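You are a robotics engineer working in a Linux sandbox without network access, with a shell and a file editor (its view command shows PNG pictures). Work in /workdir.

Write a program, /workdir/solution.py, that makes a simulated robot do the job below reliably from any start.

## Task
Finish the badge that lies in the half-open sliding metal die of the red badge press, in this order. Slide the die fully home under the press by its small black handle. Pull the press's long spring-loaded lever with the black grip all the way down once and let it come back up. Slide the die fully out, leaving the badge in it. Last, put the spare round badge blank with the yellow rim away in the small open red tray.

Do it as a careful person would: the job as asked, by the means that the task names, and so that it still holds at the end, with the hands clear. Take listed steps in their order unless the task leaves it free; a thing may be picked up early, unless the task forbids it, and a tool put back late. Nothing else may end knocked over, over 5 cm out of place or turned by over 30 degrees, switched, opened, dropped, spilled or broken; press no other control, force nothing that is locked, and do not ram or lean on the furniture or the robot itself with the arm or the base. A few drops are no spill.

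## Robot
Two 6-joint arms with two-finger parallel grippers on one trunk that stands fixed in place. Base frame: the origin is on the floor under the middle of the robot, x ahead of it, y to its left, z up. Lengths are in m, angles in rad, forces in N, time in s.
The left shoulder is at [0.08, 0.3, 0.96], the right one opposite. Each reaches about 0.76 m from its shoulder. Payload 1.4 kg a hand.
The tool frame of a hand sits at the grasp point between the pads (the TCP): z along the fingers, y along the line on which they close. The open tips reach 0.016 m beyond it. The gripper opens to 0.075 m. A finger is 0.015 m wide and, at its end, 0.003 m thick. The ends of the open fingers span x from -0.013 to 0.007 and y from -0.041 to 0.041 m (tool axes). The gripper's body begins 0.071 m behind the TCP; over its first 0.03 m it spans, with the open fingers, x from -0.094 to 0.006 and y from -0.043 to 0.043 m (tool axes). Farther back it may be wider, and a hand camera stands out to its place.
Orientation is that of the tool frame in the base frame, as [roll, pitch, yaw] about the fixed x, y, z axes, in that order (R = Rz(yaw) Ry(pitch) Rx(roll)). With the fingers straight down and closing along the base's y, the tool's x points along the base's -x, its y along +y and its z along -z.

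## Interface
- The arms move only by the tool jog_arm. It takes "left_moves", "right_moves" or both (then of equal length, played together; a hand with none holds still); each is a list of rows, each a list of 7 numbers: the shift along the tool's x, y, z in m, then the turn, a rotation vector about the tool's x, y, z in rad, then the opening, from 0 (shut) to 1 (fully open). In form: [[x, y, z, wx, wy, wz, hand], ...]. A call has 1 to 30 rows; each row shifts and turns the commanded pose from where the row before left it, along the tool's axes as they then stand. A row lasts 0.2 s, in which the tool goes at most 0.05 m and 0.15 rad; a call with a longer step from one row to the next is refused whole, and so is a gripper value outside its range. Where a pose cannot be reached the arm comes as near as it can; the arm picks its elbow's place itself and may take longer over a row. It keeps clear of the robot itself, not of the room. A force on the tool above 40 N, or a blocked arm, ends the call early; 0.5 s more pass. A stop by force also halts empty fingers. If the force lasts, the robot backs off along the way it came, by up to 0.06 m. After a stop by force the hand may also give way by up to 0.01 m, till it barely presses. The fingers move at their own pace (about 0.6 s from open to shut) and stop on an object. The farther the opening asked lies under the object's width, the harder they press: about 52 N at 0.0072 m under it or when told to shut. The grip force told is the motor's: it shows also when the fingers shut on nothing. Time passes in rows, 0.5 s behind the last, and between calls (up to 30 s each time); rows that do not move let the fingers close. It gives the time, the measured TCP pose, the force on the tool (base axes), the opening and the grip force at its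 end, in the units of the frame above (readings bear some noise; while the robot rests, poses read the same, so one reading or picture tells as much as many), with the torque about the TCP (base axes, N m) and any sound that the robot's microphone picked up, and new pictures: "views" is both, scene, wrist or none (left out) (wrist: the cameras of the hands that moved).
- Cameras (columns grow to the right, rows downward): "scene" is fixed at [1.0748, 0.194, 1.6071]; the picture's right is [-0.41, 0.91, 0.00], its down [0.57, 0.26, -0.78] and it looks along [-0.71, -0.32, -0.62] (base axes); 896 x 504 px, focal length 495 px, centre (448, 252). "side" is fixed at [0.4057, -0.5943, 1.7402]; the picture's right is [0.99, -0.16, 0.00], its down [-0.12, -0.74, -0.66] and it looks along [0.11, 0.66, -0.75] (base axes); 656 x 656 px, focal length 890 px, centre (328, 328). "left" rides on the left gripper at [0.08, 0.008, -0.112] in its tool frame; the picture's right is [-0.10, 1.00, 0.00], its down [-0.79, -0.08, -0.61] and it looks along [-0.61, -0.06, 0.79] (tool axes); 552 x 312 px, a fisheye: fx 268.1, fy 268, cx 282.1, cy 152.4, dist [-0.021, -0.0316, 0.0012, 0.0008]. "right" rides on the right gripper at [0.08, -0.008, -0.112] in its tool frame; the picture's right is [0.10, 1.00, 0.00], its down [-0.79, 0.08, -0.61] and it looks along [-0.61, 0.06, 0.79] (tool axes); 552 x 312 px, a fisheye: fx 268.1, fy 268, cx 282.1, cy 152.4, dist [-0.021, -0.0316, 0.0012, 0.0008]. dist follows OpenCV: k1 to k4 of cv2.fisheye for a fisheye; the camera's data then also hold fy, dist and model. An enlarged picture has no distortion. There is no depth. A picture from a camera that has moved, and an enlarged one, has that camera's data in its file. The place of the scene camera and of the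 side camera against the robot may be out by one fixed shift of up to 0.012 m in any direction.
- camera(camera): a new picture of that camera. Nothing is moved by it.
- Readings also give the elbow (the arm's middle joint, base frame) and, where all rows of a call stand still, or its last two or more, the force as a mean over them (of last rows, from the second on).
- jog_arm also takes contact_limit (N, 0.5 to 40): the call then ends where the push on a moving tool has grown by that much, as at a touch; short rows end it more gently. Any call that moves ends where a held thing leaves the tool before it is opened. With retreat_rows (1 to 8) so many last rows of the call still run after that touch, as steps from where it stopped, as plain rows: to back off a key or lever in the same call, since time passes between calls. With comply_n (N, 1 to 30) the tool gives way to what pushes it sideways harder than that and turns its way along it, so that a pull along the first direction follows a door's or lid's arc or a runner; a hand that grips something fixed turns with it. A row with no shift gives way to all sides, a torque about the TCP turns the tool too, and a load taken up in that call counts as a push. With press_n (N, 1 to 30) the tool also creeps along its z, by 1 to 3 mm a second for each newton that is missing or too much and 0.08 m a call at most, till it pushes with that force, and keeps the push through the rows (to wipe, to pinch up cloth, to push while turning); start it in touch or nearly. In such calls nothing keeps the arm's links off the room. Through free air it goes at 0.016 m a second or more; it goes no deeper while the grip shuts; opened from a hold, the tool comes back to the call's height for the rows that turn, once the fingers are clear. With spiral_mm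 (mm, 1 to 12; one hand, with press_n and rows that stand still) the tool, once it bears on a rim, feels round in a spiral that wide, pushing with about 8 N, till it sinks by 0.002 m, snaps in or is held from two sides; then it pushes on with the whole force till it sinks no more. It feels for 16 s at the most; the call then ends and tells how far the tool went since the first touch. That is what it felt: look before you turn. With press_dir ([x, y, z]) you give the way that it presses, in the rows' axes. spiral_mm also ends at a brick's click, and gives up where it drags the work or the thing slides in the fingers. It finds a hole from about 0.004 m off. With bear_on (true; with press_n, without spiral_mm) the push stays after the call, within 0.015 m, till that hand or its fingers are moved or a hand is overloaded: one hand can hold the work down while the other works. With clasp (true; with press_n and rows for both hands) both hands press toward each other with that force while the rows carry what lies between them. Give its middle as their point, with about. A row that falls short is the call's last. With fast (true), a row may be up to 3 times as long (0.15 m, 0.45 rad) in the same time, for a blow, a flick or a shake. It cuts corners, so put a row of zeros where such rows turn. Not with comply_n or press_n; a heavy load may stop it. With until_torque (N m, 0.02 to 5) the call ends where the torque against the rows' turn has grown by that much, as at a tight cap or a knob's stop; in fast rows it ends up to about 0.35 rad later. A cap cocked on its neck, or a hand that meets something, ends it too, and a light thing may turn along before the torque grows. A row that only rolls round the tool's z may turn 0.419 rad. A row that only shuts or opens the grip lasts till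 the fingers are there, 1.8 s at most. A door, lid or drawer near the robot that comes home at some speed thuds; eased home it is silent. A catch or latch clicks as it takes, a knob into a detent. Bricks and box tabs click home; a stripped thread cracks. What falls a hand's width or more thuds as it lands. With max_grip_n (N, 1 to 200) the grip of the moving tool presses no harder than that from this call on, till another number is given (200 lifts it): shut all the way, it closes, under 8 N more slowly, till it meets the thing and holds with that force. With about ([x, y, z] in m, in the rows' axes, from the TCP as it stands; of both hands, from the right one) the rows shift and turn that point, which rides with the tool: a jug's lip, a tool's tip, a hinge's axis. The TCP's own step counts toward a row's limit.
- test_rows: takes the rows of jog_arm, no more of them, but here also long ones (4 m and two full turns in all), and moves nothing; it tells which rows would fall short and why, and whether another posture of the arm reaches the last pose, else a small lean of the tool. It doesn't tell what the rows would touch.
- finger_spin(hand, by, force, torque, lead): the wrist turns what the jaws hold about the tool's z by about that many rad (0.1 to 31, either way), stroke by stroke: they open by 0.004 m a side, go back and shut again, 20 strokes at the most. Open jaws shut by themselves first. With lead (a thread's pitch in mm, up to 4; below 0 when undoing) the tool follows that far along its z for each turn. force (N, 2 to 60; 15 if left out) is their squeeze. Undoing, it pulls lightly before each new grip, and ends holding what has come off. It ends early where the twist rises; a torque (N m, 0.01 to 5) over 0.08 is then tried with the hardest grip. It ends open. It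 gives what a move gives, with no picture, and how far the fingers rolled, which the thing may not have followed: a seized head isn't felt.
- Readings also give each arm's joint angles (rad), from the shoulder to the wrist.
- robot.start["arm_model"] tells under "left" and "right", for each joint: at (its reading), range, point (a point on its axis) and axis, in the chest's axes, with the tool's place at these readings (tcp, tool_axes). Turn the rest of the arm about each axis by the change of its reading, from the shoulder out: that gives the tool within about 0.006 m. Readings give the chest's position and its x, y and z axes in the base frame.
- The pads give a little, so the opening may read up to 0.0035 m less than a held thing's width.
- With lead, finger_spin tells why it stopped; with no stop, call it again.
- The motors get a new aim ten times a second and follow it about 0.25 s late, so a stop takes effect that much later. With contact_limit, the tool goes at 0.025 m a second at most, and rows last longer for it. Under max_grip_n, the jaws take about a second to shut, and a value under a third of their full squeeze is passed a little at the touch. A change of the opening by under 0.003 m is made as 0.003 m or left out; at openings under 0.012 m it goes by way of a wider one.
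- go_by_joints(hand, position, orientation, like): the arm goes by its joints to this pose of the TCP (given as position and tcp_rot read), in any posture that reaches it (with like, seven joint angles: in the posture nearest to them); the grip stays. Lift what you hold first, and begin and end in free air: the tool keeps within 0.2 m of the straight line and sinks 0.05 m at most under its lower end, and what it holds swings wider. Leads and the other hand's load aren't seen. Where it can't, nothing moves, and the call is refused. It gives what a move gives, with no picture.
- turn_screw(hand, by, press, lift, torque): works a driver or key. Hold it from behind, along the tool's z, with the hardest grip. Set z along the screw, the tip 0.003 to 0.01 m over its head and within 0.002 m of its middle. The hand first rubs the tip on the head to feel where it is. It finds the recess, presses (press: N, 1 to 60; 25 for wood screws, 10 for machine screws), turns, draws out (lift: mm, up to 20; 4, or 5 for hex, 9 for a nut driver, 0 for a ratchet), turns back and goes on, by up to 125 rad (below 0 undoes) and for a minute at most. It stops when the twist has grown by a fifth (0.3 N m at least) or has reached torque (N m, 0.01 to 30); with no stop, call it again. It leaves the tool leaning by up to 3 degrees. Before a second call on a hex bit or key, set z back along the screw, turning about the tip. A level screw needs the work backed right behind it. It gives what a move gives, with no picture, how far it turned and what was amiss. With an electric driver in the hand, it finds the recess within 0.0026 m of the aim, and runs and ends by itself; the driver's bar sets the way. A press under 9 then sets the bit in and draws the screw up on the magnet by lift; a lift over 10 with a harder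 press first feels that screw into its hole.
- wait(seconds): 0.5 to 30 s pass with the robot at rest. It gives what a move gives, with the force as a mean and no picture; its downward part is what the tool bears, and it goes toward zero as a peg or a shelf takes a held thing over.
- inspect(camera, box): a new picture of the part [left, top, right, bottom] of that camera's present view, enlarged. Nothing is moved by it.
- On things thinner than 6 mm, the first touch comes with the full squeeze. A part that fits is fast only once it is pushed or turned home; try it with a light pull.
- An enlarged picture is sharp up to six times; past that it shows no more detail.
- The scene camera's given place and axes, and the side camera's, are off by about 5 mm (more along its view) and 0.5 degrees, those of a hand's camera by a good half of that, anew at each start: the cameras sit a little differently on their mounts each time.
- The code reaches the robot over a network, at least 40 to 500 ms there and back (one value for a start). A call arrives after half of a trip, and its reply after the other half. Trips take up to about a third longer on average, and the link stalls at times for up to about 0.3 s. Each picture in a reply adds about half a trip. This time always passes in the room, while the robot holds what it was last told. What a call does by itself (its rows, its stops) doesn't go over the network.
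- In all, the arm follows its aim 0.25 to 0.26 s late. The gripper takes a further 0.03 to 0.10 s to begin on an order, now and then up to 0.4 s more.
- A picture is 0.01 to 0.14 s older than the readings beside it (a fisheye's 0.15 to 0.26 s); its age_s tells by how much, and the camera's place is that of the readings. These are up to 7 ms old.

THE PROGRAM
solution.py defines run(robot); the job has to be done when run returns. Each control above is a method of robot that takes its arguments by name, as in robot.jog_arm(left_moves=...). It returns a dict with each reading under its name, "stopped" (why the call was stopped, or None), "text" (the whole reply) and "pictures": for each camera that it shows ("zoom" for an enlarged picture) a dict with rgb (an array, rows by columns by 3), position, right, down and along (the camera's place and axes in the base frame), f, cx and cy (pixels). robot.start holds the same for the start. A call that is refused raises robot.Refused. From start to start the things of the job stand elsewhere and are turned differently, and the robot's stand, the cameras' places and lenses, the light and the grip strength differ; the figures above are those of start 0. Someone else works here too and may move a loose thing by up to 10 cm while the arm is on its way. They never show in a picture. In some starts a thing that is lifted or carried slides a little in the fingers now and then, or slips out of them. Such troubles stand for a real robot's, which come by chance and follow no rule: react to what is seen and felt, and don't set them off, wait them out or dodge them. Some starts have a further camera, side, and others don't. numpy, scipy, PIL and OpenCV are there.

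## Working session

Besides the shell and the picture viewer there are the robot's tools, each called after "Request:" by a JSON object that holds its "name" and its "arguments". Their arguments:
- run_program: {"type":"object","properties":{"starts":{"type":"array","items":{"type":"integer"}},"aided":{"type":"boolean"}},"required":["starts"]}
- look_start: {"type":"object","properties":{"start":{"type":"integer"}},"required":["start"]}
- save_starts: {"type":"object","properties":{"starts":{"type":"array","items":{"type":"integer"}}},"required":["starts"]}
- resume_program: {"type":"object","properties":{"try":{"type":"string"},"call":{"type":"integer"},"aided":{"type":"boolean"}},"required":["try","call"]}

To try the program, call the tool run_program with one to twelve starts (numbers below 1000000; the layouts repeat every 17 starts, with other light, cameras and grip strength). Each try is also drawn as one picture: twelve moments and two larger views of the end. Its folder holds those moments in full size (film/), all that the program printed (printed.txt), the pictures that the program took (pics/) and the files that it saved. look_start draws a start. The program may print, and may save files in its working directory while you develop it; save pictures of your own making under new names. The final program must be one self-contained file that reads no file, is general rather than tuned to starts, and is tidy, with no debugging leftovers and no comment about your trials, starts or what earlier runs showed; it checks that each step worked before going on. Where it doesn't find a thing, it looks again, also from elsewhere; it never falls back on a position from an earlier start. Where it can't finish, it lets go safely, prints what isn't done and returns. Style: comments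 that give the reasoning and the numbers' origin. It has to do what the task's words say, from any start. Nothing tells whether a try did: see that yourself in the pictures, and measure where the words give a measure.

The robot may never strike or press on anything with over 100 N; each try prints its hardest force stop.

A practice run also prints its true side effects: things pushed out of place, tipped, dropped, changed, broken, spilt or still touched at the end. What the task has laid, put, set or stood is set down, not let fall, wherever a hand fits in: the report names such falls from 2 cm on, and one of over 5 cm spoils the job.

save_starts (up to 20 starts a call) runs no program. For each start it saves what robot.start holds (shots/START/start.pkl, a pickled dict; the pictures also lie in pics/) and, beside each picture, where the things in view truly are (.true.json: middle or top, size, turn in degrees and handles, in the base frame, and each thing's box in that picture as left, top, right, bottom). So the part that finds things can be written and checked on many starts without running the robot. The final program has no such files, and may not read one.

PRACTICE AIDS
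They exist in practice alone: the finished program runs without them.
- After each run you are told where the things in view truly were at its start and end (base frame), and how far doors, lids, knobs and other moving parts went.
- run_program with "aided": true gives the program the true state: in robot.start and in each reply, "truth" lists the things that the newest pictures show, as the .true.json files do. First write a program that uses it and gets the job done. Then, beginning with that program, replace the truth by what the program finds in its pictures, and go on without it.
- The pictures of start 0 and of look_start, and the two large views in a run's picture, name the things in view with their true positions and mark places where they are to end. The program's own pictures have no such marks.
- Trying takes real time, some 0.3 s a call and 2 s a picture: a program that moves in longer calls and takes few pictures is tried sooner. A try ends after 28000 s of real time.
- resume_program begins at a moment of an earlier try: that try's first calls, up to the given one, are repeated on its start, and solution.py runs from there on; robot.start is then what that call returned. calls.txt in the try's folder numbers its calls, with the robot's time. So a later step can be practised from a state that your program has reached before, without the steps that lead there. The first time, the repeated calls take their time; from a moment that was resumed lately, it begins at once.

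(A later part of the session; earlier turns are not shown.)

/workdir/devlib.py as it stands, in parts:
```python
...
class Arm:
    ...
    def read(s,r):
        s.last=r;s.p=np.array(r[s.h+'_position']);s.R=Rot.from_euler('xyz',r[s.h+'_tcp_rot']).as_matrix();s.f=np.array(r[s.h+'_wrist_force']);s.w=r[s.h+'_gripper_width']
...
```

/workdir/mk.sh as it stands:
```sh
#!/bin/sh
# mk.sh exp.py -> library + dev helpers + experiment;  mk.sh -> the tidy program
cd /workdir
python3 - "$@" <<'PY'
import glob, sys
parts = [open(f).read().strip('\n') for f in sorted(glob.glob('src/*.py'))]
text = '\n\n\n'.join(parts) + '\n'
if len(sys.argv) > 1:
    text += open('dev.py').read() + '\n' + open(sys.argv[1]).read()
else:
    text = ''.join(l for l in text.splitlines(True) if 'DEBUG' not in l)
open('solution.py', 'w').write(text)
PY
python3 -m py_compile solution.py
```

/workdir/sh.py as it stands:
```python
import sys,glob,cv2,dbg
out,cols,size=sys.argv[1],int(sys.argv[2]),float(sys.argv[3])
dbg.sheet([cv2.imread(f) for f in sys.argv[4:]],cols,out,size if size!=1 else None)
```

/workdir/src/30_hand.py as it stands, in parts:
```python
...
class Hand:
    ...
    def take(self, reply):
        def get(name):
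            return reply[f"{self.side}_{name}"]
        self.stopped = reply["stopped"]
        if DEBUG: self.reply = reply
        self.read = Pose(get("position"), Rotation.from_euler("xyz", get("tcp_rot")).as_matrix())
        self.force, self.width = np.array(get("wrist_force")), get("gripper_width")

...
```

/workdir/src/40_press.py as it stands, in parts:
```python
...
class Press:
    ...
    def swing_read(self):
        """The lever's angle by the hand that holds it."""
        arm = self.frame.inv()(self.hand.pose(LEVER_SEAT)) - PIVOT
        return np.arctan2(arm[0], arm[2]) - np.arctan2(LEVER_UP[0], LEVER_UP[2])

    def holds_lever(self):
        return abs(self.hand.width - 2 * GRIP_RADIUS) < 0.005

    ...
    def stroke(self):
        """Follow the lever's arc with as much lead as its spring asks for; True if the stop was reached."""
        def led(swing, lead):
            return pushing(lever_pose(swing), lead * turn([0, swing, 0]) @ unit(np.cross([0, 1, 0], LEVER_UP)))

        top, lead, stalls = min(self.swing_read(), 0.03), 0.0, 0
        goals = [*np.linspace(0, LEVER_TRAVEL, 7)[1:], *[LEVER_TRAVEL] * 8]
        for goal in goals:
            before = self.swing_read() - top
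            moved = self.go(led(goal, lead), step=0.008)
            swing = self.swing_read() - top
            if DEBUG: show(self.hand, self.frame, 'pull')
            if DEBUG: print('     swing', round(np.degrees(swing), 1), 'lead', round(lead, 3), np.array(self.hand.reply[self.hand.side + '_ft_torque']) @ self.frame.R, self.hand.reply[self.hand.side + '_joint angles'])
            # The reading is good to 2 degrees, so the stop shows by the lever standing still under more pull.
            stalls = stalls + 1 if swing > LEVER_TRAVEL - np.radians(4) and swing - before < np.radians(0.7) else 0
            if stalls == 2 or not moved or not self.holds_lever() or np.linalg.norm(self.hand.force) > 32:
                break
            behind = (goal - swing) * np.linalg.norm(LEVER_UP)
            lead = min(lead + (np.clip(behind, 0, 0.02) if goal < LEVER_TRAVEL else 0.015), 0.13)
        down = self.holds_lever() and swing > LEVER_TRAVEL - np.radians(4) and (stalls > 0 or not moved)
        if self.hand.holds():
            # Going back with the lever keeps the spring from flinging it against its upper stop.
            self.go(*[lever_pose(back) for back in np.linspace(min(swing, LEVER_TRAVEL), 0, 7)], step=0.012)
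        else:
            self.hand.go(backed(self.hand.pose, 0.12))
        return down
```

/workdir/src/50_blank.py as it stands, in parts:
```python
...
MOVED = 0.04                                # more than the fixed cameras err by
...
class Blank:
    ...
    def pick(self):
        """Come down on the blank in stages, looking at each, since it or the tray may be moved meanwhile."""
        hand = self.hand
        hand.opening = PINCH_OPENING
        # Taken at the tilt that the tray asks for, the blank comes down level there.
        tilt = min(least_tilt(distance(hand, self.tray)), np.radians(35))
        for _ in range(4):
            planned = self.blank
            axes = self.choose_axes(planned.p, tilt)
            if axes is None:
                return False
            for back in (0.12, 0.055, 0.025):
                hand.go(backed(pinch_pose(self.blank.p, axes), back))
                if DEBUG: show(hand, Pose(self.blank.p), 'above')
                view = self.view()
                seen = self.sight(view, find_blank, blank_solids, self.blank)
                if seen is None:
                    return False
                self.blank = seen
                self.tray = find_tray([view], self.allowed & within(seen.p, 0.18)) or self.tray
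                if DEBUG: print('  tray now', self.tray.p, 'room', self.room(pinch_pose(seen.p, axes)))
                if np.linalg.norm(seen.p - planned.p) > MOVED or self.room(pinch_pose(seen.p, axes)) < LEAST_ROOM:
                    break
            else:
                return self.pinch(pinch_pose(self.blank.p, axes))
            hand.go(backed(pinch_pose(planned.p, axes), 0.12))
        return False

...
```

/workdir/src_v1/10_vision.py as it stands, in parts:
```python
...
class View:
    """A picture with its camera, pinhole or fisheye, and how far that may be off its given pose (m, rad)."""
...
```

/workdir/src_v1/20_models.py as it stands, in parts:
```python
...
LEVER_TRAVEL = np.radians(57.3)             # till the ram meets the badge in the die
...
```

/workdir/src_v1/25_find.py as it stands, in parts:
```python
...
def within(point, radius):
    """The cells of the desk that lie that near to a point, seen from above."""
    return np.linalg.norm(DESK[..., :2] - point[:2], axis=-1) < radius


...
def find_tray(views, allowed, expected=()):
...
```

Request:
{"name": "run_program", "arguments": {"starts": [64,65,66,67,68,69,70,71,73], "aided": true}}

```text
start 64: the program ran to its end; ended at 145 s after 94 calls; force stops 0; side effects: none; picture: runs/016_start64/film.png
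truly, at the start (base frame, m): badge die middle [0.622, -0.141, 0.773], slid to 0.05 (shut 0.0, open 0.085); badge press lever middle [0.624, -0.144, 1.045], turned to -0.0 degrees (shut 0.0, open 60.0); badge blank middle [0.331, 0.187, 0.753], turned 19.0 degrees; badge tin middle [0.466, 0.008, 0.765], turned 132.0 degrees; badge blank middle [0.544, 0.375, 0.753], turned -45.0 degrees; half deck middle [0.607, 0.185, 0.756], turned -139.0 degrees; badge blank middle [0.626, -0.145, 0.784], turned -45.0 degrees; press ram middle [0.661, -0.18, 0.828], slid to 0.0 (shut -0.001, open 0.022); half deck middle [0.713, 0.291, 0.756], turned -131.0 degrees; night drawer middle [0.553, 0.182, 0.489], slid to 0.0 (shut 0.0, open 0.27)
truly, at the end (base frame, m): badge die middle [0.597, -0.116, 0.773], slid to 0.085 (shut 0.0, open 0.085); badge press lever middle [0.624, -0.144, 1.045], turned to -0.0 degrees (shut 0.0, open 60.0); badge blank middle [0.468, 0.004, 0.757], turned 5.0 degrees; badge tin middle [0.466, 0.008, 0.765], turned 132.0 degrees; badge blank middle [0.544, 0.375, 0.753], turned -45.0 degrees; half deck middle [0.607, 0.185, 0.756], turned -139.0 degrees; badge blank middle [0.602, -0.121, 0.784], turned -45.0 degrees; press ram middle [0.661, -0.18, 0.828], slid to 0.0 (shut -0.001, open 0.022); half deck middle [0.713, 0.291, 0.756], turned -131.0 degrees; night drawer middle [0.553, 0.182, 0.489], slid to 0.0 (shut 0.0, open 0.27)
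truly, parts that move: badge die slides from 0 (shut) to 85 (open) mm: 50 at the start, -0 to 85 on the way, 85 at the end; badge press lever turns from 0 (shut) to 60 (open) degrees: -0 at the start, -0 to 57.4 on the way, -0 at the end; press ram slides from -1 (shut) to 22 (open) mm: 0 at the start, 0 to 19.1 on the way, 0 at the end; night drawer slides from 0 (shut) to 270 (open) mm: 0 at the start, 0 to 0 on the way, 0 at the end; card shuffler run button slides from 0 (shut) to 3 (open) mm: -0 at the start, -0 to -0 on the way, -0 at the end; shuffler drawer slides from 0 (shut) to 105 (open) mm: 0 at the start, 0 to 0 on the way, 0 at the end; card shuffler battery cover turns from 0 (shut) to 110 (open) degrees: -0 at the start, -0 to -0 on the way, -0 at the end
Done: slide the die home
Done: pull the lever
Done: slide the die out
Done: put the blank in the tray

start 65: the program ran to its end; ended at 144 s after 94 calls; force stops 0; side effects: none; picture: runs/016_start65/film.png
truly, at the start (base frame, m): badge die middle [0.622, -0.141, 0.773], slid to 0.05 (shut 0.0, open 0.085); badge press lever middle [0.624, -0.144, 1.045], turned to -0.0 degrees (shut 0.0, open 60.0); badge blank middle [0.323, 0.032, 0.753], turned -56.0 degrees; badge tin middle [0.485, -0.03, 0.765], turned -91.0 degrees; badge blank middle [0.601, 0.318, 0.753], turned -45.0 degrees; badge blank middle [0.626, -0.145, 0.784], turned -45.0 degrees; press ram middle [0.661, -0.18, 0.828], slid to 0.0 (shut -0.001, open 0.022); half deck middle [0.665, 0.127, 0.756], turned -139.0 degrees; half deck middle [0.771, 0.233, 0.756], turned -131.0 degrees; night drawer middle [0.553, 0.182, 0.489], slid to 0.0 (shut 0.0, open 0.27)
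truly, at the end (base frame, m): badge die middle [0.597, -0.116, 0.773], slid to 0.085 (shut 0.0, open 0.085); badge press lever middle [0.624, -0.144, 1.045], turned to -0.0 degrees (shut 0.0, open 60.0); badge blank middle [0.489, -0.033, 0.757], turned -49.0 degrees; badge tin middle [0.485, -0.03, 0.765], turned -91.0 degrees; badge blank middle [0.601, 0.318, 0.753], turned -45.0 degrees; badge blank middle [0.601, -0.12, 0.784], turned -45.0 degrees; press ram middle [0.661, -0.18, 0.828], slid to 0.0 (shut -0.001, open 0.022); half deck middle [0.665, 0.127, 0.756], turned -139.0 degrees; half deck middle [0.771, 0.233, 0.756], turned -131.0 degrees; night drawer middle [0.553, 0.182, 0.489], slid to 0.0 (shut 0.0, open 0.27)
truly, parts that move: badge die slides from 0 (shut) to 85 (open) mm: 50 at the start, -0 to 85 on the way, 85 at the end; badge press lever turns from 0 (shut) to 60 (open) degrees: -0 at the start, -0 to 57.4 on the way, -0 at the end; press ram slides from -1 (shut) to 22 (open) mm: 0 at the start, 0 to 19.1 on the way, 0 at the end; night drawer slides from 0 (shut) to 270 (open) mm: 0 at the start, 0 to 0 on the way, 0 at the end; card shuffler run button slides from 0 (shut) to 3 (open) mm: -0 at the start, -0 to -0 on the way, -0 at the end; shuffler drawer slides from 0 (shut) to 105 (open) mm: 0 at the start, 0 to 0 on the way, 0 at the end; card shuffler battery cover turns from 0 (shut) to 110 (open) degrees: -0 at the start, -0 to -0 on the way, -0 at the end
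Done: slide the die home
Done: pull the lever
Done: slide the die out
Done: put the blank in the tray

start 66: the program ran to its end; ended at 125 s after 89 calls; force stops 0; side effects: none; picture: runs/016_start66/film.png
truly, at the start (base frame, m): badge die middle [0.586, -0.106, 0.773], slid to 0.05 (shut 0.0, open 0.085); badge press lever middle [0.589, -0.108, 1.045], turned to -0.0 degrees (shut 0.0, open 60.0); badge blank middle [0.376, 0.018, 0.753], turned 4.0 degrees; badge tin middle [0.466, 0.141, 0.765], turned -27.0 degrees; badge blank middle [0.569, 0.351, 0.753], turned -45.0 degrees; press ram middle [0.626, -0.145, 0.828], slid to 0.0 (shut -0.001, open 0.022); badge blank middle [0.59, -0.11, 0.784], turned -45.0 degrees; half deck middle [0.632, 0.16, 0.756], turned -139.0 degrees; half deck middle [0.738, 0.266, 0.756], turned -131.0 degrees; night drawer middle [0.518, 0.218, 0.489], slid to 0.0 (shut 0.0, open 0.27); nickel coin middle [0.804, 0.39, 0.755], turned -48.0 degrees
truly, at the end (base frame, m): badge die middle [0.562, -0.081, 0.773], slid to 0.085 (shut 0.0, open 0.085); badge press lever middle [0.589, -0.108, 1.045], turned to -0.0 degrees (shut 0.0, open 60.0); badge blank middle [0.469, 0.143, 0.757], turned 26.0 degrees; badge tin middle [0.466, 0.141, 0.765], turned -27.0 degrees; badge blank middle [0.569, 0.351, 0.753], turned -45.0 degrees; press ram middle [0.626, -0.145, 0.828], slid to 0.0 (shut -0.001, open 0.022); badge blank middle [0.566, -0.085, 0.784], turned -45.0 degrees; half deck middle [0.632, 0.16, 0.756], turned -139.0 degrees; half deck middle [0.738, 0.266, 0.756], turned -131.0 degrees; night drawer middle [0.518, 0.218, 0.489], slid to 0.0 (shut 0.0, open 0.27); nickel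 coin middle [0.804, 0.39, 0.755], turned -48.0 degrees
truly, parts that move: badge die slides from 0 (shut) to 85 (open) mm: 50 at the start, -0 to 85 on the way, 85 at the end; badge press lever turns from 0 (shut) to 60 (open) degrees: -0 at the start, -0 to 57.3 on the way, -0 at the end; press ram slides from -1 (shut) to 22 (open) mm: 0 at the start, 0 to 19.1 on the way, 0 at the end; night drawer slides from 0 (shut) to 270 (open) mm: 0 at the start, 0 to 0 on the way, 0 at the end; card shuffler run button slides from 0 (shut) to 3 (open) mm: -0 at the start, -0 to -0 on the way, -0 at the end; shuffler drawer slides from 0 (shut) to 105 (open) mm: 0 at the start, 0 to 0 on the way, 0 at the end; card shuffler battery cover turns from 0 (shut) to 110 (open) degrees: -0 at the start, -0 to -0 on the way, -0 at the end
Done: slide the die home
Done: pull the lever
Done: slide the die out
Done: put the blank in the tray

start 67: the program ran to its end; ended at 132 s after 95 calls; force stops 0; side effects: none; picture: runs/016_start67/film.png
truly, at the start (base frame, m): badge die middle [0.622, -0.141, 0.773], slid to 0.05 (shut 0.0, open 0.085); badge press lever middle [0.624, -0.144, 1.045], turned to -0.0 degrees (shut 0.0, open 60.0); badge blank middle [0.391, 0.132, 0.753], turned -65.0 degrees; badge tin middle [0.443, -0.008, 0.765], turned 75.0 degrees; badge blank middle [0.547, 0.307, 0.753], turned -45.0 degrees; badge blank middle [0.626, -0.145, 0.784], turned -45.0 degrees; press ram middle [0.661, -0.18, 0.828], slid to 0.0 (shut -0.001, open 0.022); half deck middle [0.611, 0.116, 0.756], turned -139.0 degrees; half deck middle [0.717, 0.222, 0.756], turned -131.0 degrees; night drawer middle [0.553, 0.182, 0.489], slid to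 0.0 (shut 0.0, open 0.27)
truly, at the end (base frame, m): badge die middle [0.597, -0.116, 0.773], slid to 0.085 (shut 0.0, open 0.085); badge press lever middle [0.624, -0.144, 1.045], turned to -0.0 degrees (shut 0.0, open 60.0); badge blank middle [0.442, -0.007, 0.757], turned -48.0 degrees; badge tin middle [0.443, -0.008, 0.765], turned 75.0 degrees; badge blank middle [0.547, 0.307, 0.753], turned -45.0 degrees; badge blank middle [0.601, -0.12, 0.784], turned -45.0 degrees; press ram middle [0.661, -0.18, 0.828], slid to 0.0 (shut -0.001, open 0.022); half deck middle [0.611, 0.116, 0.756], turned -139.0 degrees; half deck middle [0.717, 0.222, 0.756], turned -131.0 degrees; night drawer middle [0.553, 0.182, 0.489], slid to 0.0 (shut 0.0, open 0.27)
truly, parts that move: badge die slides from 0 (shut) to 85 (open) mm: 50 at the start, -0 to 85 on the way, 85 at the end; badge press lever turns from 0 (shut) to 60 (open) degrees: -0 at the start, -0 to 57.3 on the way, -0 at the end; press ram slides from -1 (shut) to 22 (open) mm: 0 at the start, 0 to 19.1 on the way, 0 at the end; night drawer slides from 0 (shut) to 270 (open) mm: 0 at the start, 0 to 0 on the way, 0 at the end; card shuffler run button slides from 0 (shut) to 3 (open) mm: -0 at the start, -0 to -0 on the way, -0 at the end; shuffler drawer slides from 0 (shut) to 105 (open) mm: 0 at the start, 0 to 0 on the way, 0 at the end; card shuffler battery cover turns from 0 (shut) to 110 (open) degrees: -0 at the start, -0 to -0 on the way, -0 at the end
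Done: slide the die home
Done: pull the lever
Done: slide the die out
Done: put the blank in the tray

start 68: the program ran to its end; ended at 166 s after 89 calls; force stops 0; side effects: none; picture: runs/016_start68/film.png
truly, at the start (base frame, m): badge die middle [0.657, -0.176, 0.773], slid to 0.05 (shut 0.0, open 0.085); badge press lever middle [0.66, -0.179, 1.045], turned to -0.0 degrees (shut 0.0, open 60.0); badge blank middle [0.354, 0.036, 0.753], turned -168.0 degrees; badge tin middle [0.542, 0.03, 0.765], turned 110.0 degrees; badge blank middle [0.655, 0.344, 0.753], turned -45.0 degrees; badge blank middle [0.661, -0.18, 0.784], turned -45.0 degrees; press ram middle [0.697, -0.216, 0.828], slid to 0.0 (shut -0.001, open 0.022); half deck middle [0.718, 0.153, 0.756], turned -139.0 degrees; half deck middle [0.824, 0.259, 0.756], turned -131.0 degrees
truly, at the end (base frame, m): badge die middle [0.632, -0.151, 0.773], slid to 0.085 (shut 0.0, open 0.085); badge press lever middle [0.66, -0.179, 1.045], turned to -0.0 degrees (shut 0.0, open 60.0); badge blank middle [0.542, 0.03, 0.757], turned -155.0 degrees; badge tin middle [0.543, 0.031, 0.765], turned 110.0 degrees; badge blank middle [0.655, 0.344, 0.753], turned -45.0 degrees; badge blank middle [0.636, -0.156, 0.784], turned -45.0 degrees; press ram middle [0.697, -0.216, 0.828], slid to 0.0 (shut -0.001, open 0.022); half deck middle [0.718, 0.153, 0.756], turned -139.0 degrees; half deck middle [0.824, 0.259, 0.756], turned -131.0 degrees
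truly, parts that move: badge die slides from 0 (shut) to 85 (open) mm: 50 at the start, -0 to 85 on the way, 85 at the end; badge press lever turns from 0 (shut) to 60 (open) degrees: -0 at the start, -0 to 57.3 on the way, -0 at the end; press ram slides from -1 (shut) to 22 (open) mm: 0 at the start, 0 to 19.1 on the way, 0 at the end; card shuffler run button slides from 0 (shut) to 3 (open) mm: -0 at the start, -0 to -0 on the way, -0 at the end; shuffler drawer slides from 0 (shut) to 105 (open) mm: 0 at the start, 0 to 0 on the way, 0 at the end; card shuffler battery cover turns from 0 (shut) to 110 (open) degrees: -0 at the start, -0 to -0 on the way, -0 at the end; night drawer slides from 0 (shut) to 270 (open) mm: 0 at the start, 0 to 0 on the way, 0 at the end
Done: slide the die home
Done: pull the lever
Done: slide the die out
Done: put the blank in the tray

start 69: the program ran to its end; ended at 163 s after 92 calls; force stops 0; side effects: none; picture: runs/016_start69/film.png
truly, at the start (base frame, m): badge die middle [0.657, -0.106, 0.773], slid to 0.05 (shut 0.0, open 0.085); badge press lever middle [0.66, -0.108, 1.045], turned to -0.0 degrees (shut 0.0, open 60.0); badge blank middle [0.465, 0.059, 0.753], turned 150.0 degrees; badge tin middle [0.586, 0.105, 0.765], turned -79.0 degrees; badge blank middle [0.655, 0.334, 0.753], turned -45.0 degrees; badge blank middle [0.661, -0.11, 0.784], turned -45.0 degrees; press ram middle [0.697, -0.145, 0.828], slid to 0.0 (shut -0.001, open 0.022); half deck middle [0.719, 0.144, 0.756], turned -139.0 degrees; night drawer middle [0.589, 0.218, 0.489], slid to 0.0 (shut 0.0, open 0.27)
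truly, at the end (base frame, m): badge die middle [0.632, -0.081, 0.773], slid to 0.085 (shut 0.0, open 0.085); badge press lever middle [0.66, -0.108, 1.045], turned to -0.0 degrees (shut 0.0, open 60.0); badge blank middle [0.586, 0.102, 0.757], turned 163.0 degrees; badge tin middle [0.585, 0.103, 0.765], turned -79.0 degrees; badge blank middle [0.655, 0.334, 0.753], turned -45.0 degrees; badge blank middle [0.637, -0.085, 0.784], turned -45.0 degrees; press ram middle [0.697, -0.145, 0.828], slid to 0.0 (shut -0.001, open 0.022); half deck middle [0.719, 0.144, 0.756], turned -139.0 degrees; night drawer middle [0.589, 0.218, 0.489], slid to 0.0 (shut 0.0, open 0.27); half deck middle [0.825, 0.25, 0.756], turned -131.0 degrees
truly, parts that move: badge die slides from 0 (shut) to 85 (open) mm: 50 at the start, -0 to 85 on the way, 85 at the end; badge press lever turns from 0 (shut) to 60 (open) degrees: -0 at the start, -0 to 57.3 on the way, -0 at the end; press ram slides from -1 (shut) to 22 (open) mm: 0 at the start, 0 to 19.1 on the way, 0 at the end; night drawer slides from 0 (shut) to 270 (open) mm: 0 at the start, 0 to 0 on the way, 0 at the end; card shuffler run button slides from 0 (shut) to 3 (open) mm: -0 at the start, -0 to -0 on the way, -0 at the end; shuffler drawer slides from 0 (shut) to 105 (open) mm: 0 at the start, 0 to 0 on the way, 0 at the end; card shuffler battery cover turns from 0 (shut) to 110 (open) degrees: -0 at the start, -0 to -0 on the way, -0 at the end; counting coin bank zero button slides from 0 (shut) to 3 (open) mm: -0 at the start, -0 to -0 on the way, -0 at the end
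Done: slide the die home
Done: pull the lever
Done: slide the die out
Done: put the blank in the tray

start 70: the program ran to its end; ended at 157 s after 95 calls; force stops 0; side effects: none; picture: runs/016_start70/film.png
truly, at the start (base frame, m): badge die middle [0.622, -0.141, 0.773], slid to 0.05 (shut 0.0, open 0.085); badge press lever middle [0.624, -0.144, 1.045], turned to -0.0 degrees (shut 0.0, open 60.0); badge blank middle [0.327, 0.163, 0.753], turned 136.0 degrees; badge tin middle [0.502, -0.024, 0.765], turned 144.0 degrees; badge blank middle [0.555, 0.315, 0.753], turned -45.0 degrees; badge blank middle [0.626, -0.145, 0.784], turned -45.0 degrees; press ram middle [0.661, -0.18, 0.828], slid to 0.0 (shut -0.001, open 0.022); half deck middle [0.619, 0.124, 0.756], turned -139.0 degrees; half deck middle [0.725, 0.23, 0.756], turned -131.0 degrees; night drawer middle [0.553, 0.182, 0.489], slid to 0.0 (shut 0.0, open 0.27)
truly, at the end (base frame, m): badge die middle [0.597, -0.116, 0.773], slid to 0.085 (shut 0.0, open 0.085); badge press lever middle [0.624, -0.144, 1.045], turned to -0.0 degrees (shut 0.0, open 60.0); badge blank middle [0.48, 0.03, 0.757], turned 132.0 degrees; badge tin middle [0.483, 0.028, 0.765], turned 144.0 degrees; badge blank middle [0.555, 0.315, 0.753], turned -45.0 degrees; badge blank middle [0.601, -0.12, 0.784], turned -45.0 degrees; press ram middle [0.661, -0.18, 0.828], slid to 0.0 (shut -0.001, open 0.022); half deck middle [0.619, 0.124, 0.756], turned -139.0 degrees; half deck middle [0.725, 0.23, 0.756], turned -131.0 degrees; night drawer middle [0.553, 0.182, 0.489], slid to 0.0 (shut 0.0, open 0.27)
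truly, parts that move: badge die slides from 0 (shut) to 85 (open) mm: 50 at the start, -0 to 85 on the way, 85 at the end; badge press lever turns from 0 (shut) to 60 (open) degrees: -0 at the start, -0 to 57.3 on the way, -0 at the end; press ram slides from -1 (shut) to 22 (open) mm: 0 at the start, 0 to 19.1 on the way, 0 at the end; night drawer slides from 0 (shut) to 270 (open) mm: 0 at the start, 0 to 0 on the way, 0 at the end; card shuffler run button slides from 0 (shut) to 3 (open) mm: -0 at the start, -0 to -0 on the way, -0 at the end; shuffler drawer slides from 0 (shut) to 105 (open) mm: 0 at the start, 0 to 0 on the way, 0 at the end; card shuffler battery cover turns from 0 (shut) to 110 (open) degrees: -0 at the start, -0 to -0 on the way, -0 at the end
Done: slide the die home
Done: pull the lever
Done: slide the die out
Done: put the blank in the tray

start 71: the program ran to its end; ended at 151 s after 91 calls; force stops 0; side effects: none; picture: runs/016_start71/film.png
truly, at the start (base frame, m): badge die middle [0.657, -0.106, 0.773], slid to 0.05 (shut 0.0, open 0.085); badge press lever middle [0.66, -0.108, 1.045], turned to -0.0 degrees (shut 0.0, open 60.0); badge blank middle [0.459, 0.247, 0.753], turned -157.0 degrees; badge tin middle [0.482, 0.011, 0.765], turned -22.0 degrees; badge blank middle [0.565, 0.425, 0.753], turned -45.0 degrees; half deck middle [0.629, 0.234, 0.756], turned -139.0 degrees; badge blank middle [0.661, -0.11, 0.784], turned -45.0 degrees; press ram middle [0.697, -0.145, 0.828], slid to 0.0 (shut -0.001, open 0.022); half deck middle [0.735, 0.34, 0.756], turned -131.0 degrees
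truly, at the end (base frame, m): badge die middle [0.632, -0.081, 0.773], slid to 0.085 (shut 0.0, open 0.085); badge press lever middle [0.66, -0.108, 1.045], turned to -0.0 degrees (shut 0.0, open 60.0); badge blank middle [0.483, 0.014, 0.757], turned 176.0 degrees; badge tin middle [0.484, 0.013, 0.765], turned -22.0 degrees; badge blank middle [0.565, 0.425, 0.753], turned -45.0 degrees; half deck middle [0.629, 0.234, 0.756], turned -139.0 degrees; badge blank middle [0.637, -0.085, 0.784], turned -45.0 degrees; press ram middle [0.697, -0.145, 0.828], slid to 0.0 (shut -0.001, open 0.022); half deck middle [0.735, 0.34, 0.756], turned -131.0 degrees; night drawer middle [0.589, 0.218, 0.489], slid to 0.0 (shut 0.0, open 0.27)
truly, parts that move: badge die slides from 0 (shut) to 85 (open) mm: 50 at the start, -0 to 85 on the way, 85 at the end; badge press lever turns from 0 (shut) to 60 (open) degrees: -0 at the start, -0 to 57.4 on the way, -0 at the end; press ram slides from -1 (shut) to 22 (open) mm: 0 at the start, 0 to 19.1 on the way, 0 at the end; card shuffler run button slides from 0 (shut) to 3 (open) mm: -0 at the start, -0 to -0 on the way, -0 at the end; shuffler drawer slides from 0 (shut) to 105 (open) mm: 0 at the start, 0 to 0 on the way, 0 at the end; card shuffler battery cover turns from 0 (shut) to 110 (open) degrees: -0 at the start, -0 to -0 on the way, -0 at the end; night drawer slides from 0 (shut) to 270 (open) mm: 0 at the start, 0 to 0 on the way, 0 at the end
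Done: slide the die home
Done: pull the lever
Done: slide the die out
Done: put the blank in the tray

start 73: the program ran to its end; ended at 141 s after 98 calls; force stops 0; side effects: none; picture: runs/016_start73/film.png
truly, at the start (base frame, m): badge die middle [0.657, -0.176, 0.773], slid to 0.05 (shut 0.0, open 0.085); badge press lever middle [0.66, -0.179, 1.045], turned to -0.0 degrees (shut 0.0, open 60.0); badge blank middle [0.479, -0.052, 0.753], turned -124.0 degrees; badge tin middle [0.568, 0.128, 0.765], turned 73.0 degrees; badge blank middle [0.645, 0.274, 0.753], turned -45.0 degrees; badge blank middle [0.661, -0.18, 0.784], turned -45.0 degrees; press ram middle [0.697, -0.216, 0.828], slid to 0.0 (shut -0.001, open 0.022); half deck middle [0.709, 0.083, 0.756], turned -139.0 degrees; half deck middle [0.815, 0.19, 0.756], turned -131.0 degrees
truly, at the end (base frame, m): badge die middle [0.632, -0.152, 0.773], slid to 0.0849 (shut 0.0, open 0.085); badge press lever middle [0.66, -0.179, 1.045], turned to -0.0 degrees (shut 0.0, open 60.0); badge blank middle [0.57, 0.126, 0.757], turned -103.0 degrees; badge tin middle [0.568, 0.128, 0.765], turned 73.0 degrees; badge blank middle [0.645, 0.274, 0.753], turned -45.0 degrees; badge blank middle [0.637, -0.156, 0.784], turned -45.0 degrees; press ram middle [0.697, -0.216, 0.828], slid to 0.0 (shut -0.001, open 0.022); half deck middle [0.709, 0.083, 0.756], turned -139.0 degrees; half deck middle [0.815, 0.19, 0.756], turned -131.0 degrees
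truly, parts that move: badge die slides from 0 (shut) to 85 (open) mm: 50 at the start, -0 to 85 on the way, 84.9 at the end; badge press lever turns from 0 (shut) to 60 (open) degrees: -0 at the start, -0 to 57.4 on the way, -0 at the end; press ram slides from -1 (shut) to 22 (open) mm: 0 at the start, 0 to 19.1 on the way, 0 at the end; card shuffler run button slides from 0 (shut) to 3 (open) mm: -0 at the start, -0 to -0 on the way, -0 at the end; shuffler drawer slides from 0 (shut) to 105 (open) mm: 0 at the start, 0 to 0 on the way, 0 at the end; card shuffler battery cover turns from 0 (shut) to 110 (open) degrees: -0 at the start, -0 to -0 on the way, -0 at the end; night drawer slides from 0 (shut) to 270 (open) mm: 0 at the start, 0 to 0 on the way, 0 at the end; counting coin bank zero button slides from 0 (shut) to 3 (open) mm: -0 at the start, -0 to -0 on the way, -0 at the end
Done: slide the die home
Done: pull the lever
Done: slide the die out
Done: put the blank in the tray
```

```bash
cd /workdir && grep -vE 'cand|^  look|swing|^pull' runs/016_start70/log.txt | cut -c1-150 | tail -48; echo; for d in runs/016_*; do echo "$d $(grep -c '!!' $d/log.txt) $(grep '## truth badge tin' $d/log.txt | wc -l) found_tray=$(grep -c 'found the tray' $d/log.txt) $(grep '## truth badge blank' $d/log.txt | head -2 | awk '{printf "%s %s %s | ", $5,$6,$7}')"; done; grep -h '!!' runs/016_*/log.txt | head
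```

```text
  ## truth badge tin [0.483 0.028 0.765] 144.0
at knob    t 19.6 tcp [114.4   1.1  45.1] lag [1.6 0.2 4.5] [-0.2  0.2 -0.3] F [3.2 9.  1.5] w 0.0421 
gripped    t 21.4 tcp [115.3  -1.9  45.7] lag [ 2.4 -2.8  5.1] [-1.4 -0.7 -0.8] F [2.3 7.4 3. ] w 0.0195 
push       t 24.0 tcp [68.1 -1.  46.9] lag [18.1 -1.   1.9] [-1.5 -3.8 -1. ] F [ 7.5 10.3  4. ] w 0.0192 
push       t 25.5 tcp [67.8 -0.6 47.3] lag [29.8 -0.6  2.3] [-0.5 -5.4 -0.1] F [11.8 15.2  6.5] w 0.0192 
push       t 27.6 tcp [65.2 -1.9 46.5] lag [39.2 -1.9  1.5] [ 0.2 -6.4  1. ] F [13.6 14.7  6.7] w 0.0192 
off        t 33.9 tcp [88.1 18.7 71.8] lag [-0.4  1.7 -7.3] [ 0.6 -0.2  0.1] F [-3.4 -9.1 -1.5] w 0.0299 
Done: slide the die home
  grip [ 0.0067  0.0117  0.0076 -0.0007  0.0002  0.0015] ((1.0), 23)
gripped    t 53.0 tcp [ 65.7   2.5 316.5] lag [-0.4  3.1  1.7] [-0.1  0.3 -0.3] F [ 1.7  4.5 -1. ] w 0.0234 
  !! 66.3 heard: thud
Done: pull the lever
at knob    t 92.4 tcp [62.3 -0.6 45.4] lag [-0.2  0.4  4.7] [-0.3  0.7 -0.1] F [3.5 6.2 1.3] w 0.0419 
gripped    t 94.2 tcp [65.3 -2.7 44.5] lag [ 2.7 -1.7  3.8] [-1.1 -0.5 -0.6] F [2.7 5.7 2.6] w 0.019 
push       t 97.8 tcp [149.9  -3.4  45.5] lag [-13.1  -3.4   0.5] [-2.3  0.5 -2.9] F [-3.4 -3.5 -0.7] w 0.0185 
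push       t 99.2 tcp [150.5  -3.8  45.7] lag [-24.5  -3.8   0.7] [-2.9  1.7 -3.4] F [-8.  -7.5 -3.4] w 0.0182 
off        t 105.0 tcp [170.5  19.1  69.2] lag [-2.  -0.5 -6.2] [ 0.3 -0.   0.3] F [-1.8 -3.5 -1.9] w 0.0302 
Done: slide the die out
found the tray [0.4773 0.0358 0.75  ] 144.79366352953275
found the blank [0.3192 0.1611 0.75  ] 0.04447032814471819
  axes left cost 0.07 room 0.047 tilt 20.0 heading -34.0
  axes left cost 0.0 room 0.055 tilt 10.0 heading -30.0
  axes left cost 0.07 room 0.069 tilt 20.0 heading -30.0
above      t 119.4 tcp [-38.4  23.9 129.3] lag [ 0.2  1.4 -1. ] [-0.4  0.4 -0.1] F [3.1 0.2 0.9] w 0.064 
  mount left [-0.0008  0.0014  0.0008  0.0002 -0.0022 -0.0003] ((0.9012345679012346), 73)
  sight [0.3261 0.1614 0.75  ] -0.0 [-0.0003 -0.0014  0.0017 -0.0182 -0.018  -0.0048] [  1. 112.]
  tray now [0.4835 0.025  0.75  ] room 0.07415134061624608
above      t 122.1 tcp [-21.8  12.   70. ] lag [-2.3  0.7  0.8] [-0.2  0.1 -0.2] F [-1.7  1.4  2.3] w 0.064 
  sight [0.3267 0.1622 0.75  ] -0.0 [ 0.0001 -0.0001 -0.0005  0.0022 -0.0063  0.    ] [  1. 112.]
  tray now [0.4761 0.0263 0.75  ] room 0.06767930541592974
above      t 124.5 tcp [-14.    7.8  41.8] lag [-3.4  1.6  0.8] [ 0.2  0.2 -0.1] F [-2.6  1.   1.3] w 0.064 
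  sight [0.3274 0.1622 0.75  ] -0.0 [ 0.0001  0.      0.0003  0.0015 -0.0013  0.0002] [  1. 112.]
  tray now [0.4633 0.0398 0.75  ] room 0.06243680749779697
low        t 127.2 tcp [ 0.9 -0.2 11.8] lag [-2.5  1.4  0.6] [ 0.4 -0.  -0.2] F [-3.1  1.3  1.1] w 0.064 
touch      t 130.4 tcp [ 2.5 -1.3 -1. ] lag [-0.9  0.3  5.6] [-0.  -0.1 -0. ] F [-2.7  1.   6.9] w 0.064 
closed     t 132.3 tcp [ 4.7 -2.6 -0.7] lag [ 1.3 -1.   5.9] [-0.3 -0.7 -0.1] F [-3.4  0.8  5.9] w 0.0421 
lifted     t 134.3 tcp [-3.9  1.  41.8] lag [-3.9  1.  -5.2] [0.1 0.6 0.1] F [-0.6  0.5 -2.2] w 0.0421 
  axes left cost 0.01 room 0.06 tilt 20.0 heading -34.0
carry      t 137.7 tcp [-52.8  36.9  66.2] lag [-0.1  1.1  1.6] [-0.2 -0.3  0.2] F [-4.8  3.5  1.4] w 0.0421 
  ## truth badge blank [0.409 0.079 0.801] 133.0
  sight [0.486  0.0253 0.75  ] 148.0 [ 0.0009  0.0001  0.0006  0.0229 -0.0034  0.0002] [ 0.81 22.  ]
carry      t 140.8 tcp [-3.1  3.1 69. ] lag [-0.1  1.   4.4] [-0.5 -0.1  0. ] F [-4.6  4.2 -0.5] w 0.0421 
  ## truth badge blank [0.483 0.031 0.803] 132.0
  sight [0.4844 0.0258 0.75  ] 144.0 [-0.0001 -0.0008 -0.0026 -0.0096 -0.0016  0.0115] [ 1. 30.]
down       t 146.3 tcp [-0.4  0.7  0. ] lag [ 3.6 -1.1  6.8] [-0.4 -0.8  0.5] F [-1.3 -0.1  1.6] w 0.0421 
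  ## truth badge blank [0.48  0.03  0.757] 132.0
  in tray [0.0075 0.0009 0.    ]
Done: put the blank in the tray

runs/016_start64 1 1 found_tray=1 [0.331 0.187 0.753] | [0.424 0.067 0.802] | 
runs/016_start65 1 1 found_tray=1 [0.323 0.032 0.753] | [0.443 0.012 0.806] | 
runs/016_start66 1 1 found_tray=1 [0.376 0.018 0.753] | [0.405 0.165 0.798] | 
runs/016_start67 1 1 found_tray=1 [0.391 0.132 0.753] | [0.388 0.035 0.8 | 
runs/016_start68 1 1 found_tray=1 [0.354 0.036 0.753] | [0.494 0.05 0.803] | 
runs/016_start69 1 1 found_tray=1 [0.465 0.059 0.753] | [0.555 0.13 0.801] | 
runs/016_start70 1 2 found_tray=1 [0.327 0.163 0.753] | [0.409 0.079 0.801] | 
runs/016_start71 1 1 found_tray=1 [0.459 0.247 0.753] | [0.432 0.053 0.802] | 
runs/016_start73 1 1 found_tray=1 [ 0.479 -0.052 | [0.46 0.147 0.799] | 
  !! 56.0 heard: thud
  !! 56.1 heard: thud
  !! 49.1 heard: thud
  !! 50.6 heard: thud
  !! 65.8 heard: thud
  !! 67.8 heard: thud
  !! 66.3 heard: thud
  !! 60.3 heard: thud
  !! 52.6 heard: thud
```

```bash
cd /workdir && head -14 runs/016_start70/log.txt | grep -v cand | cut -c1-150; grep -B5 -A5 '!!' runs/016_start70/log.txt | cut -c1-130; python3 sh.py /tmp/m.png 3 1 runs/016_start70/fit_01_press.png runs/016_start70/fit_02_press.png runs/016_start70/fit_03_press.png
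```

```text
  ## truth badge blank [0.327 0.163 0.753] 136.0
  ## truth badge tin [ 0.502 -0.024  0.765] 144.0
found the press [ 0.6565 -0.1806  0.75  ] 134.88694803173692
  mount right [ 0.0046  0.0003 -0.0046 -0.0008 -0.0016  0.0002] ((0.8875), 71)
  look 0.0494 [ 0.0101  0.002   0.0178 -0.0863  0.0329 -0.0122] 0.9 250 [0.0011]
  look 0.05 [ 0.004  -0.0017 -0.0053 -0.0139 -0.0132 -0.0067] 0.84 263 [0.0008]
  ## truth badge tin [0.483 0.028 0.765] 144.0
  look 0.0499 [ 0.001  -0.0002  0.0003  0.0027  0.007   0.0028] 0.87 262 [0.0007]
     swing 36.7 lead 0.017 [ 0.036  -0.3464  0.    ] [0.328, 0.506, 0.0, 2.115, -0.939, 1.114, -1.15]
pull       t 62.9 tcp [153.1  -0.  204.4] lag [-9.4 -0.  21.2] [-3.1  0.3 -1.4] F [-0.4  6.7  4.6] w 0.0234 
     swing 47.0 lead 0.022 [-0.0206 -0.29    0.13  ] [0.356, 0.613, 0.0, 2.161, -1.098, 1.134, -1.325]
pull       t 64.9 tcp [158.3  -0.4 174.3] lag [-5.7 -0.4 24.3] [-3.8  0.7 -0.6] F [-0.5  2.5  3.8] w 0.0234 
     swing 56.8 lead 0.025 [ 0.0572 -0.3252 -0.03  ] [0.37, 0.74, 0.0, 2.168, -1.237, 1.143, -1.497]
  !! 66.3 heard: thud
pull       t 66.3 tcp [158.8  -0.8 170.7] lag [-6.4 -0.8 35.7] [-6.   1.7 -0.6] F [ 3.3 10.7  8. ] w 0.0234 
     swing 57.9 lead 0.04 [ 0.2058 -0.3885  0.05  ] [0.372, 0.757, 0.0, 2.164, -1.251, 1.143, -1.517]
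pull       t 67.7 tcp [158.5  -1.5 169.8] lag [-8.  -1.5 49.7] [-8.7  2.6 -0.7] F [ 4.3 16.3  7.3] w 0.0234 
     swing 58.3 lead 0.055 [-0.176  -0.3893  0.22  ] [0.372, 0.773, 0.0, 2.159, -1.274, 1.143, -1.529]
pull       t 69.1 tcp [158.   -2.4 168.2] lag [-9.7 -2.4 63.1] [-11.2   3.8  -0.6] F [ 7.1 23.   9.9] w 0.0234 
```

View /tmp/m.png

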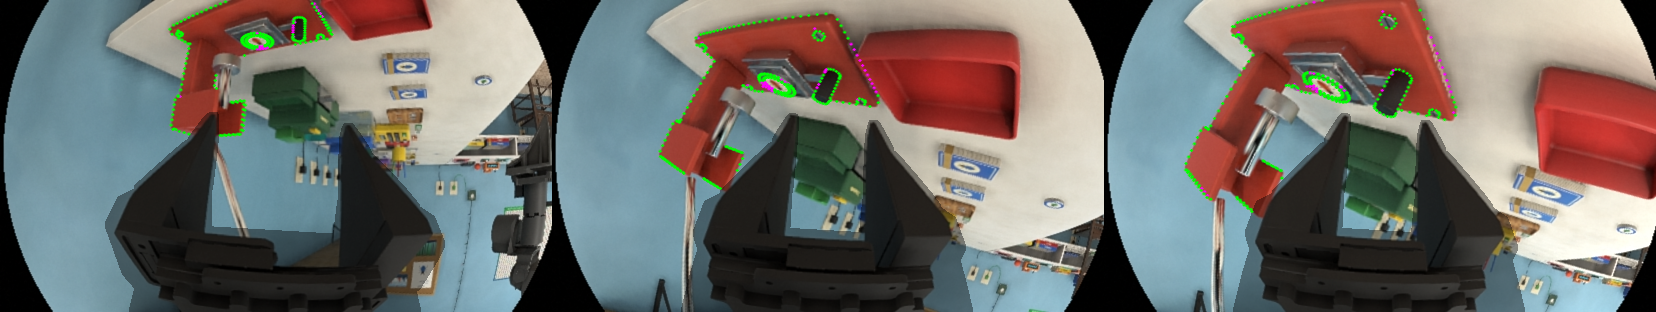

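```bash
cd /workdir && python3 - <<'EOF'
def sub(path, old, new):
    s = open(path).read()
    assert s.count(old) == 1, (path, old, s.count(old))
    open(path, 'w').write(s.replace(old, new))
p='/workdir/src/50_blank.py'
sub(p,'''                self.tray = find_tray([view], self.allowed & within(seen.p, 0.18)) or self.tray
''','''                tray = find_tray([view], self.allowed & within(seen.p, 0.18))
                # From lower down the tray shows too aslant to be placed well, so only a clear move counts there.
                if tray and (back > 0.1 or np.linalg.norm(tray.p - self.tray.p) > MOVED):
                    self.tray = tray
''')
p='/workdir/src/30_hand.py'
sub(p,'''        self.stopped = reply["stopped"]
''','''        self.stopped, self.thud = reply["stopped"], "thud" in reply["text"]
''')
p='/workdir/src/40_press.py'
sub(p,"top, lead, stalls = min(self.swing_read(), 0.03), 0.0, 0","top, lead, stalls, seated = min(self.swing_read(), 0.03), 0.0, 0, False")
sub(p,'''            if stalls == 2 or not moved''','''            # The ram also thuds as it seats on the badge.
            seated |= self.hand.thud and goal == LEVER_TRAVEL and self.holds_lever()
            if stalls == 2 or not moved''')
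sub(p,'''        down = self.holds_lever() and swing > LEVER_TRAVEL - np.radians(4) and (stalls > 0 or not moved)
''','''        down = seated or self.holds_lever() and swing > LEVER_TRAVEL - np.radians(4) and (stalls > 0 or not moved)
''')
EOF
cat > exp.py <<'EOF'
# no side camera
def fixed_views(robot):
    return [View(robot.camera(camera="scene")["pictures"]["scene"])]
EOF
./mk.sh exp.py
```

```text
(no output)
```

Request:
{"name": "run_program", "arguments": {"starts": [23,26], "aided": true}}

```text
start 23: the program ran to its end; ended at 187 s after 105 calls; force stops 0; side effects: none; picture: runs/017_start23/film.png
truly, at the start (base frame, m): badge die middle [0.657, -0.176, 0.773], slid to 0.05 (shut 0.0, open 0.085); badge press lever middle [0.66, -0.179, 1.045], turned to -0.0 degrees (shut 0.0, open 60.0); badge blank middle [0.414, 0.1, 0.753], turned -89.0 degrees; badge tin middle [0.595, 0.013, 0.765], turned 128.0 degrees; badge blank middle [0.658, 0.261, 0.753], turned -45.0 degrees; badge blank middle [0.661, -0.18, 0.784], turned -45.0 degrees; press ram middle [0.697, -0.216, 0.828], slid to 0.0 (shut -0.001, open 0.022); half deck middle [0.722, 0.07, 0.756], turned -139.0 degrees
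truly, at the end (base frame, m): badge die middle [0.632, -0.151, 0.773], slid to 0.085 (shut 0.0, open 0.085); badge press lever middle [0.66, -0.179, 1.045], turned to -0.0 degrees (shut 0.0, open 60.0); badge blank middle [0.591, 0.011, 0.757], turned -81.0 degrees; badge tin middle [0.595, 0.013, 0.765], turned 127.0 degrees; badge blank middle [0.658, 0.261, 0.753], turned -45.0 degrees; badge blank middle [0.636, -0.156, 0.784], turned -45.0 degrees; press ram middle [0.697, -0.216, 0.828], slid to 0.0 (shut -0.001, open 0.022); half deck middle [0.722, 0.07, 0.756], turned -139.0 degrees
truly, parts that move: badge die slides from 0 (shut) to 85 (open) mm: 50 at the start, -0 to 85 on the way, 85 at the end; badge press lever turns from 0 (shut) to 60 (open) degrees: -0 at the start, -0 to 57.4 on the way, -0 at the end; press ram slides from -1 (shut) to 22 (open) mm: 0 at the start, 0 to 19.1 on the way, 0 at the end; card shuffler run button slides from 0 (shut) to 3 (open) mm: -0 at the start, -0 to -0 on the way, -0 at the end; shuffler drawer slides from 0 (shut) to 105 (open) mm: 0 at the start, 0 to 0 on the way, 0 at the end; card shuffler battery cover turns from 0 (shut) to 110 (open) degrees: -0 at the start, -0 to -0 on the way, -0 at the end; night drawer slides from 0 (shut) to 270 (open) mm: 0 at the start, 0 to 0 on the way, 0 at the end; counting coin bank zero button slides from 0 (shut) to 3 (open) mm: -0 at the start, -0 to -0 on the way, -0 at the end
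Done: slide the die home
Done: pull the lever
Done: slide the die out
Done: put the blank in the tray

start 26: the program ran to its end; ended at 146 s after 94 calls; force stops 0; side effects: none; picture: runs/017_start26/film.png
truly, at the start (base frame, m): badge die middle [0.622, -0.141, 0.773], slid to 0.05 (shut 0.0, open 0.085); badge press lever middle [0.624, -0.144, 1.045], turned to -0.0 degrees (shut 0.0, open 60.0); badge blank middle [0.295, 0.218, 0.753], turned -133.0 degrees; badge tin middle [0.429, 0.011, 0.765], turned -62.0 degrees; badge blank middle [0.558, 0.361, 0.753], turned -45.0 degrees; half deck middle [0.622, 0.17, 0.756], turned -139.0 degrees; badge blank middle [0.626, -0.145, 0.784], turned -45.0 degrees; press ram middle [0.661, -0.18, 0.828], slid to 0.0 (shut -0.001, open 0.022); half deck middle [0.728, 0.276, 0.756], turned -131.0 degrees
truly, at the end (base frame, m): badge die middle [0.597, -0.116, 0.773], slid to 0.085 (shut 0.0, open 0.085); badge press lever middle [0.624, -0.144, 1.045], turned to -0.0 degrees (shut 0.0, open 60.0); badge blank middle [0.427, 0.012, 0.757], turned -151.0 degrees; badge tin middle [0.429, 0.011, 0.765], turned -62.0 degrees; badge blank middle [0.558, 0.361, 0.753], turned -45.0 degrees; half deck middle [0.622, 0.17, 0.756], turned -139.0 degrees; badge blank middle [0.601, -0.12, 0.784], turned -45.0 degrees; press ram middle [0.661, -0.18, 0.828], slid to 0.0 (shut -0.001, open 0.022); half deck middle [0.728, 0.276, 0.756], turned -131.0 degrees
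truly, parts that move: badge die slides from 0 (shut) to 85 (open) mm: 50 at the start, -0 to 85 on the way, 85 at the end; badge press lever turns from 0 (shut) to 60 (open) degrees: -0 at the start, -0 to 57.4 on the way, -0 at the end; press ram slides from -1 (shut) to 22 (open) mm: 0 at the start, 0 to 19.1 on the way, 0 at the end; card shuffler run button slides from 0 (shut) to 3 (open) mm: -0 at the start, -0 to -0 on the way, -0 at the end; shuffler drawer slides from 0 (shut) to 105 (open) mm: 0 at the start, 0 to 0 on the way, 0 at the end; card shuffler battery cover turns from 0 (shut) to 110 (open) degrees: -0 at the start, -0 to -0 on the way, -0 at the end; night drawer slides from 0 (shut) to 270 (open) mm: 0 at the start, 0 to 0 on the way, 0 at the end
Done: slide the die home
Done: pull the lever
Done: slide the die out
Done: put the blank in the tray
```

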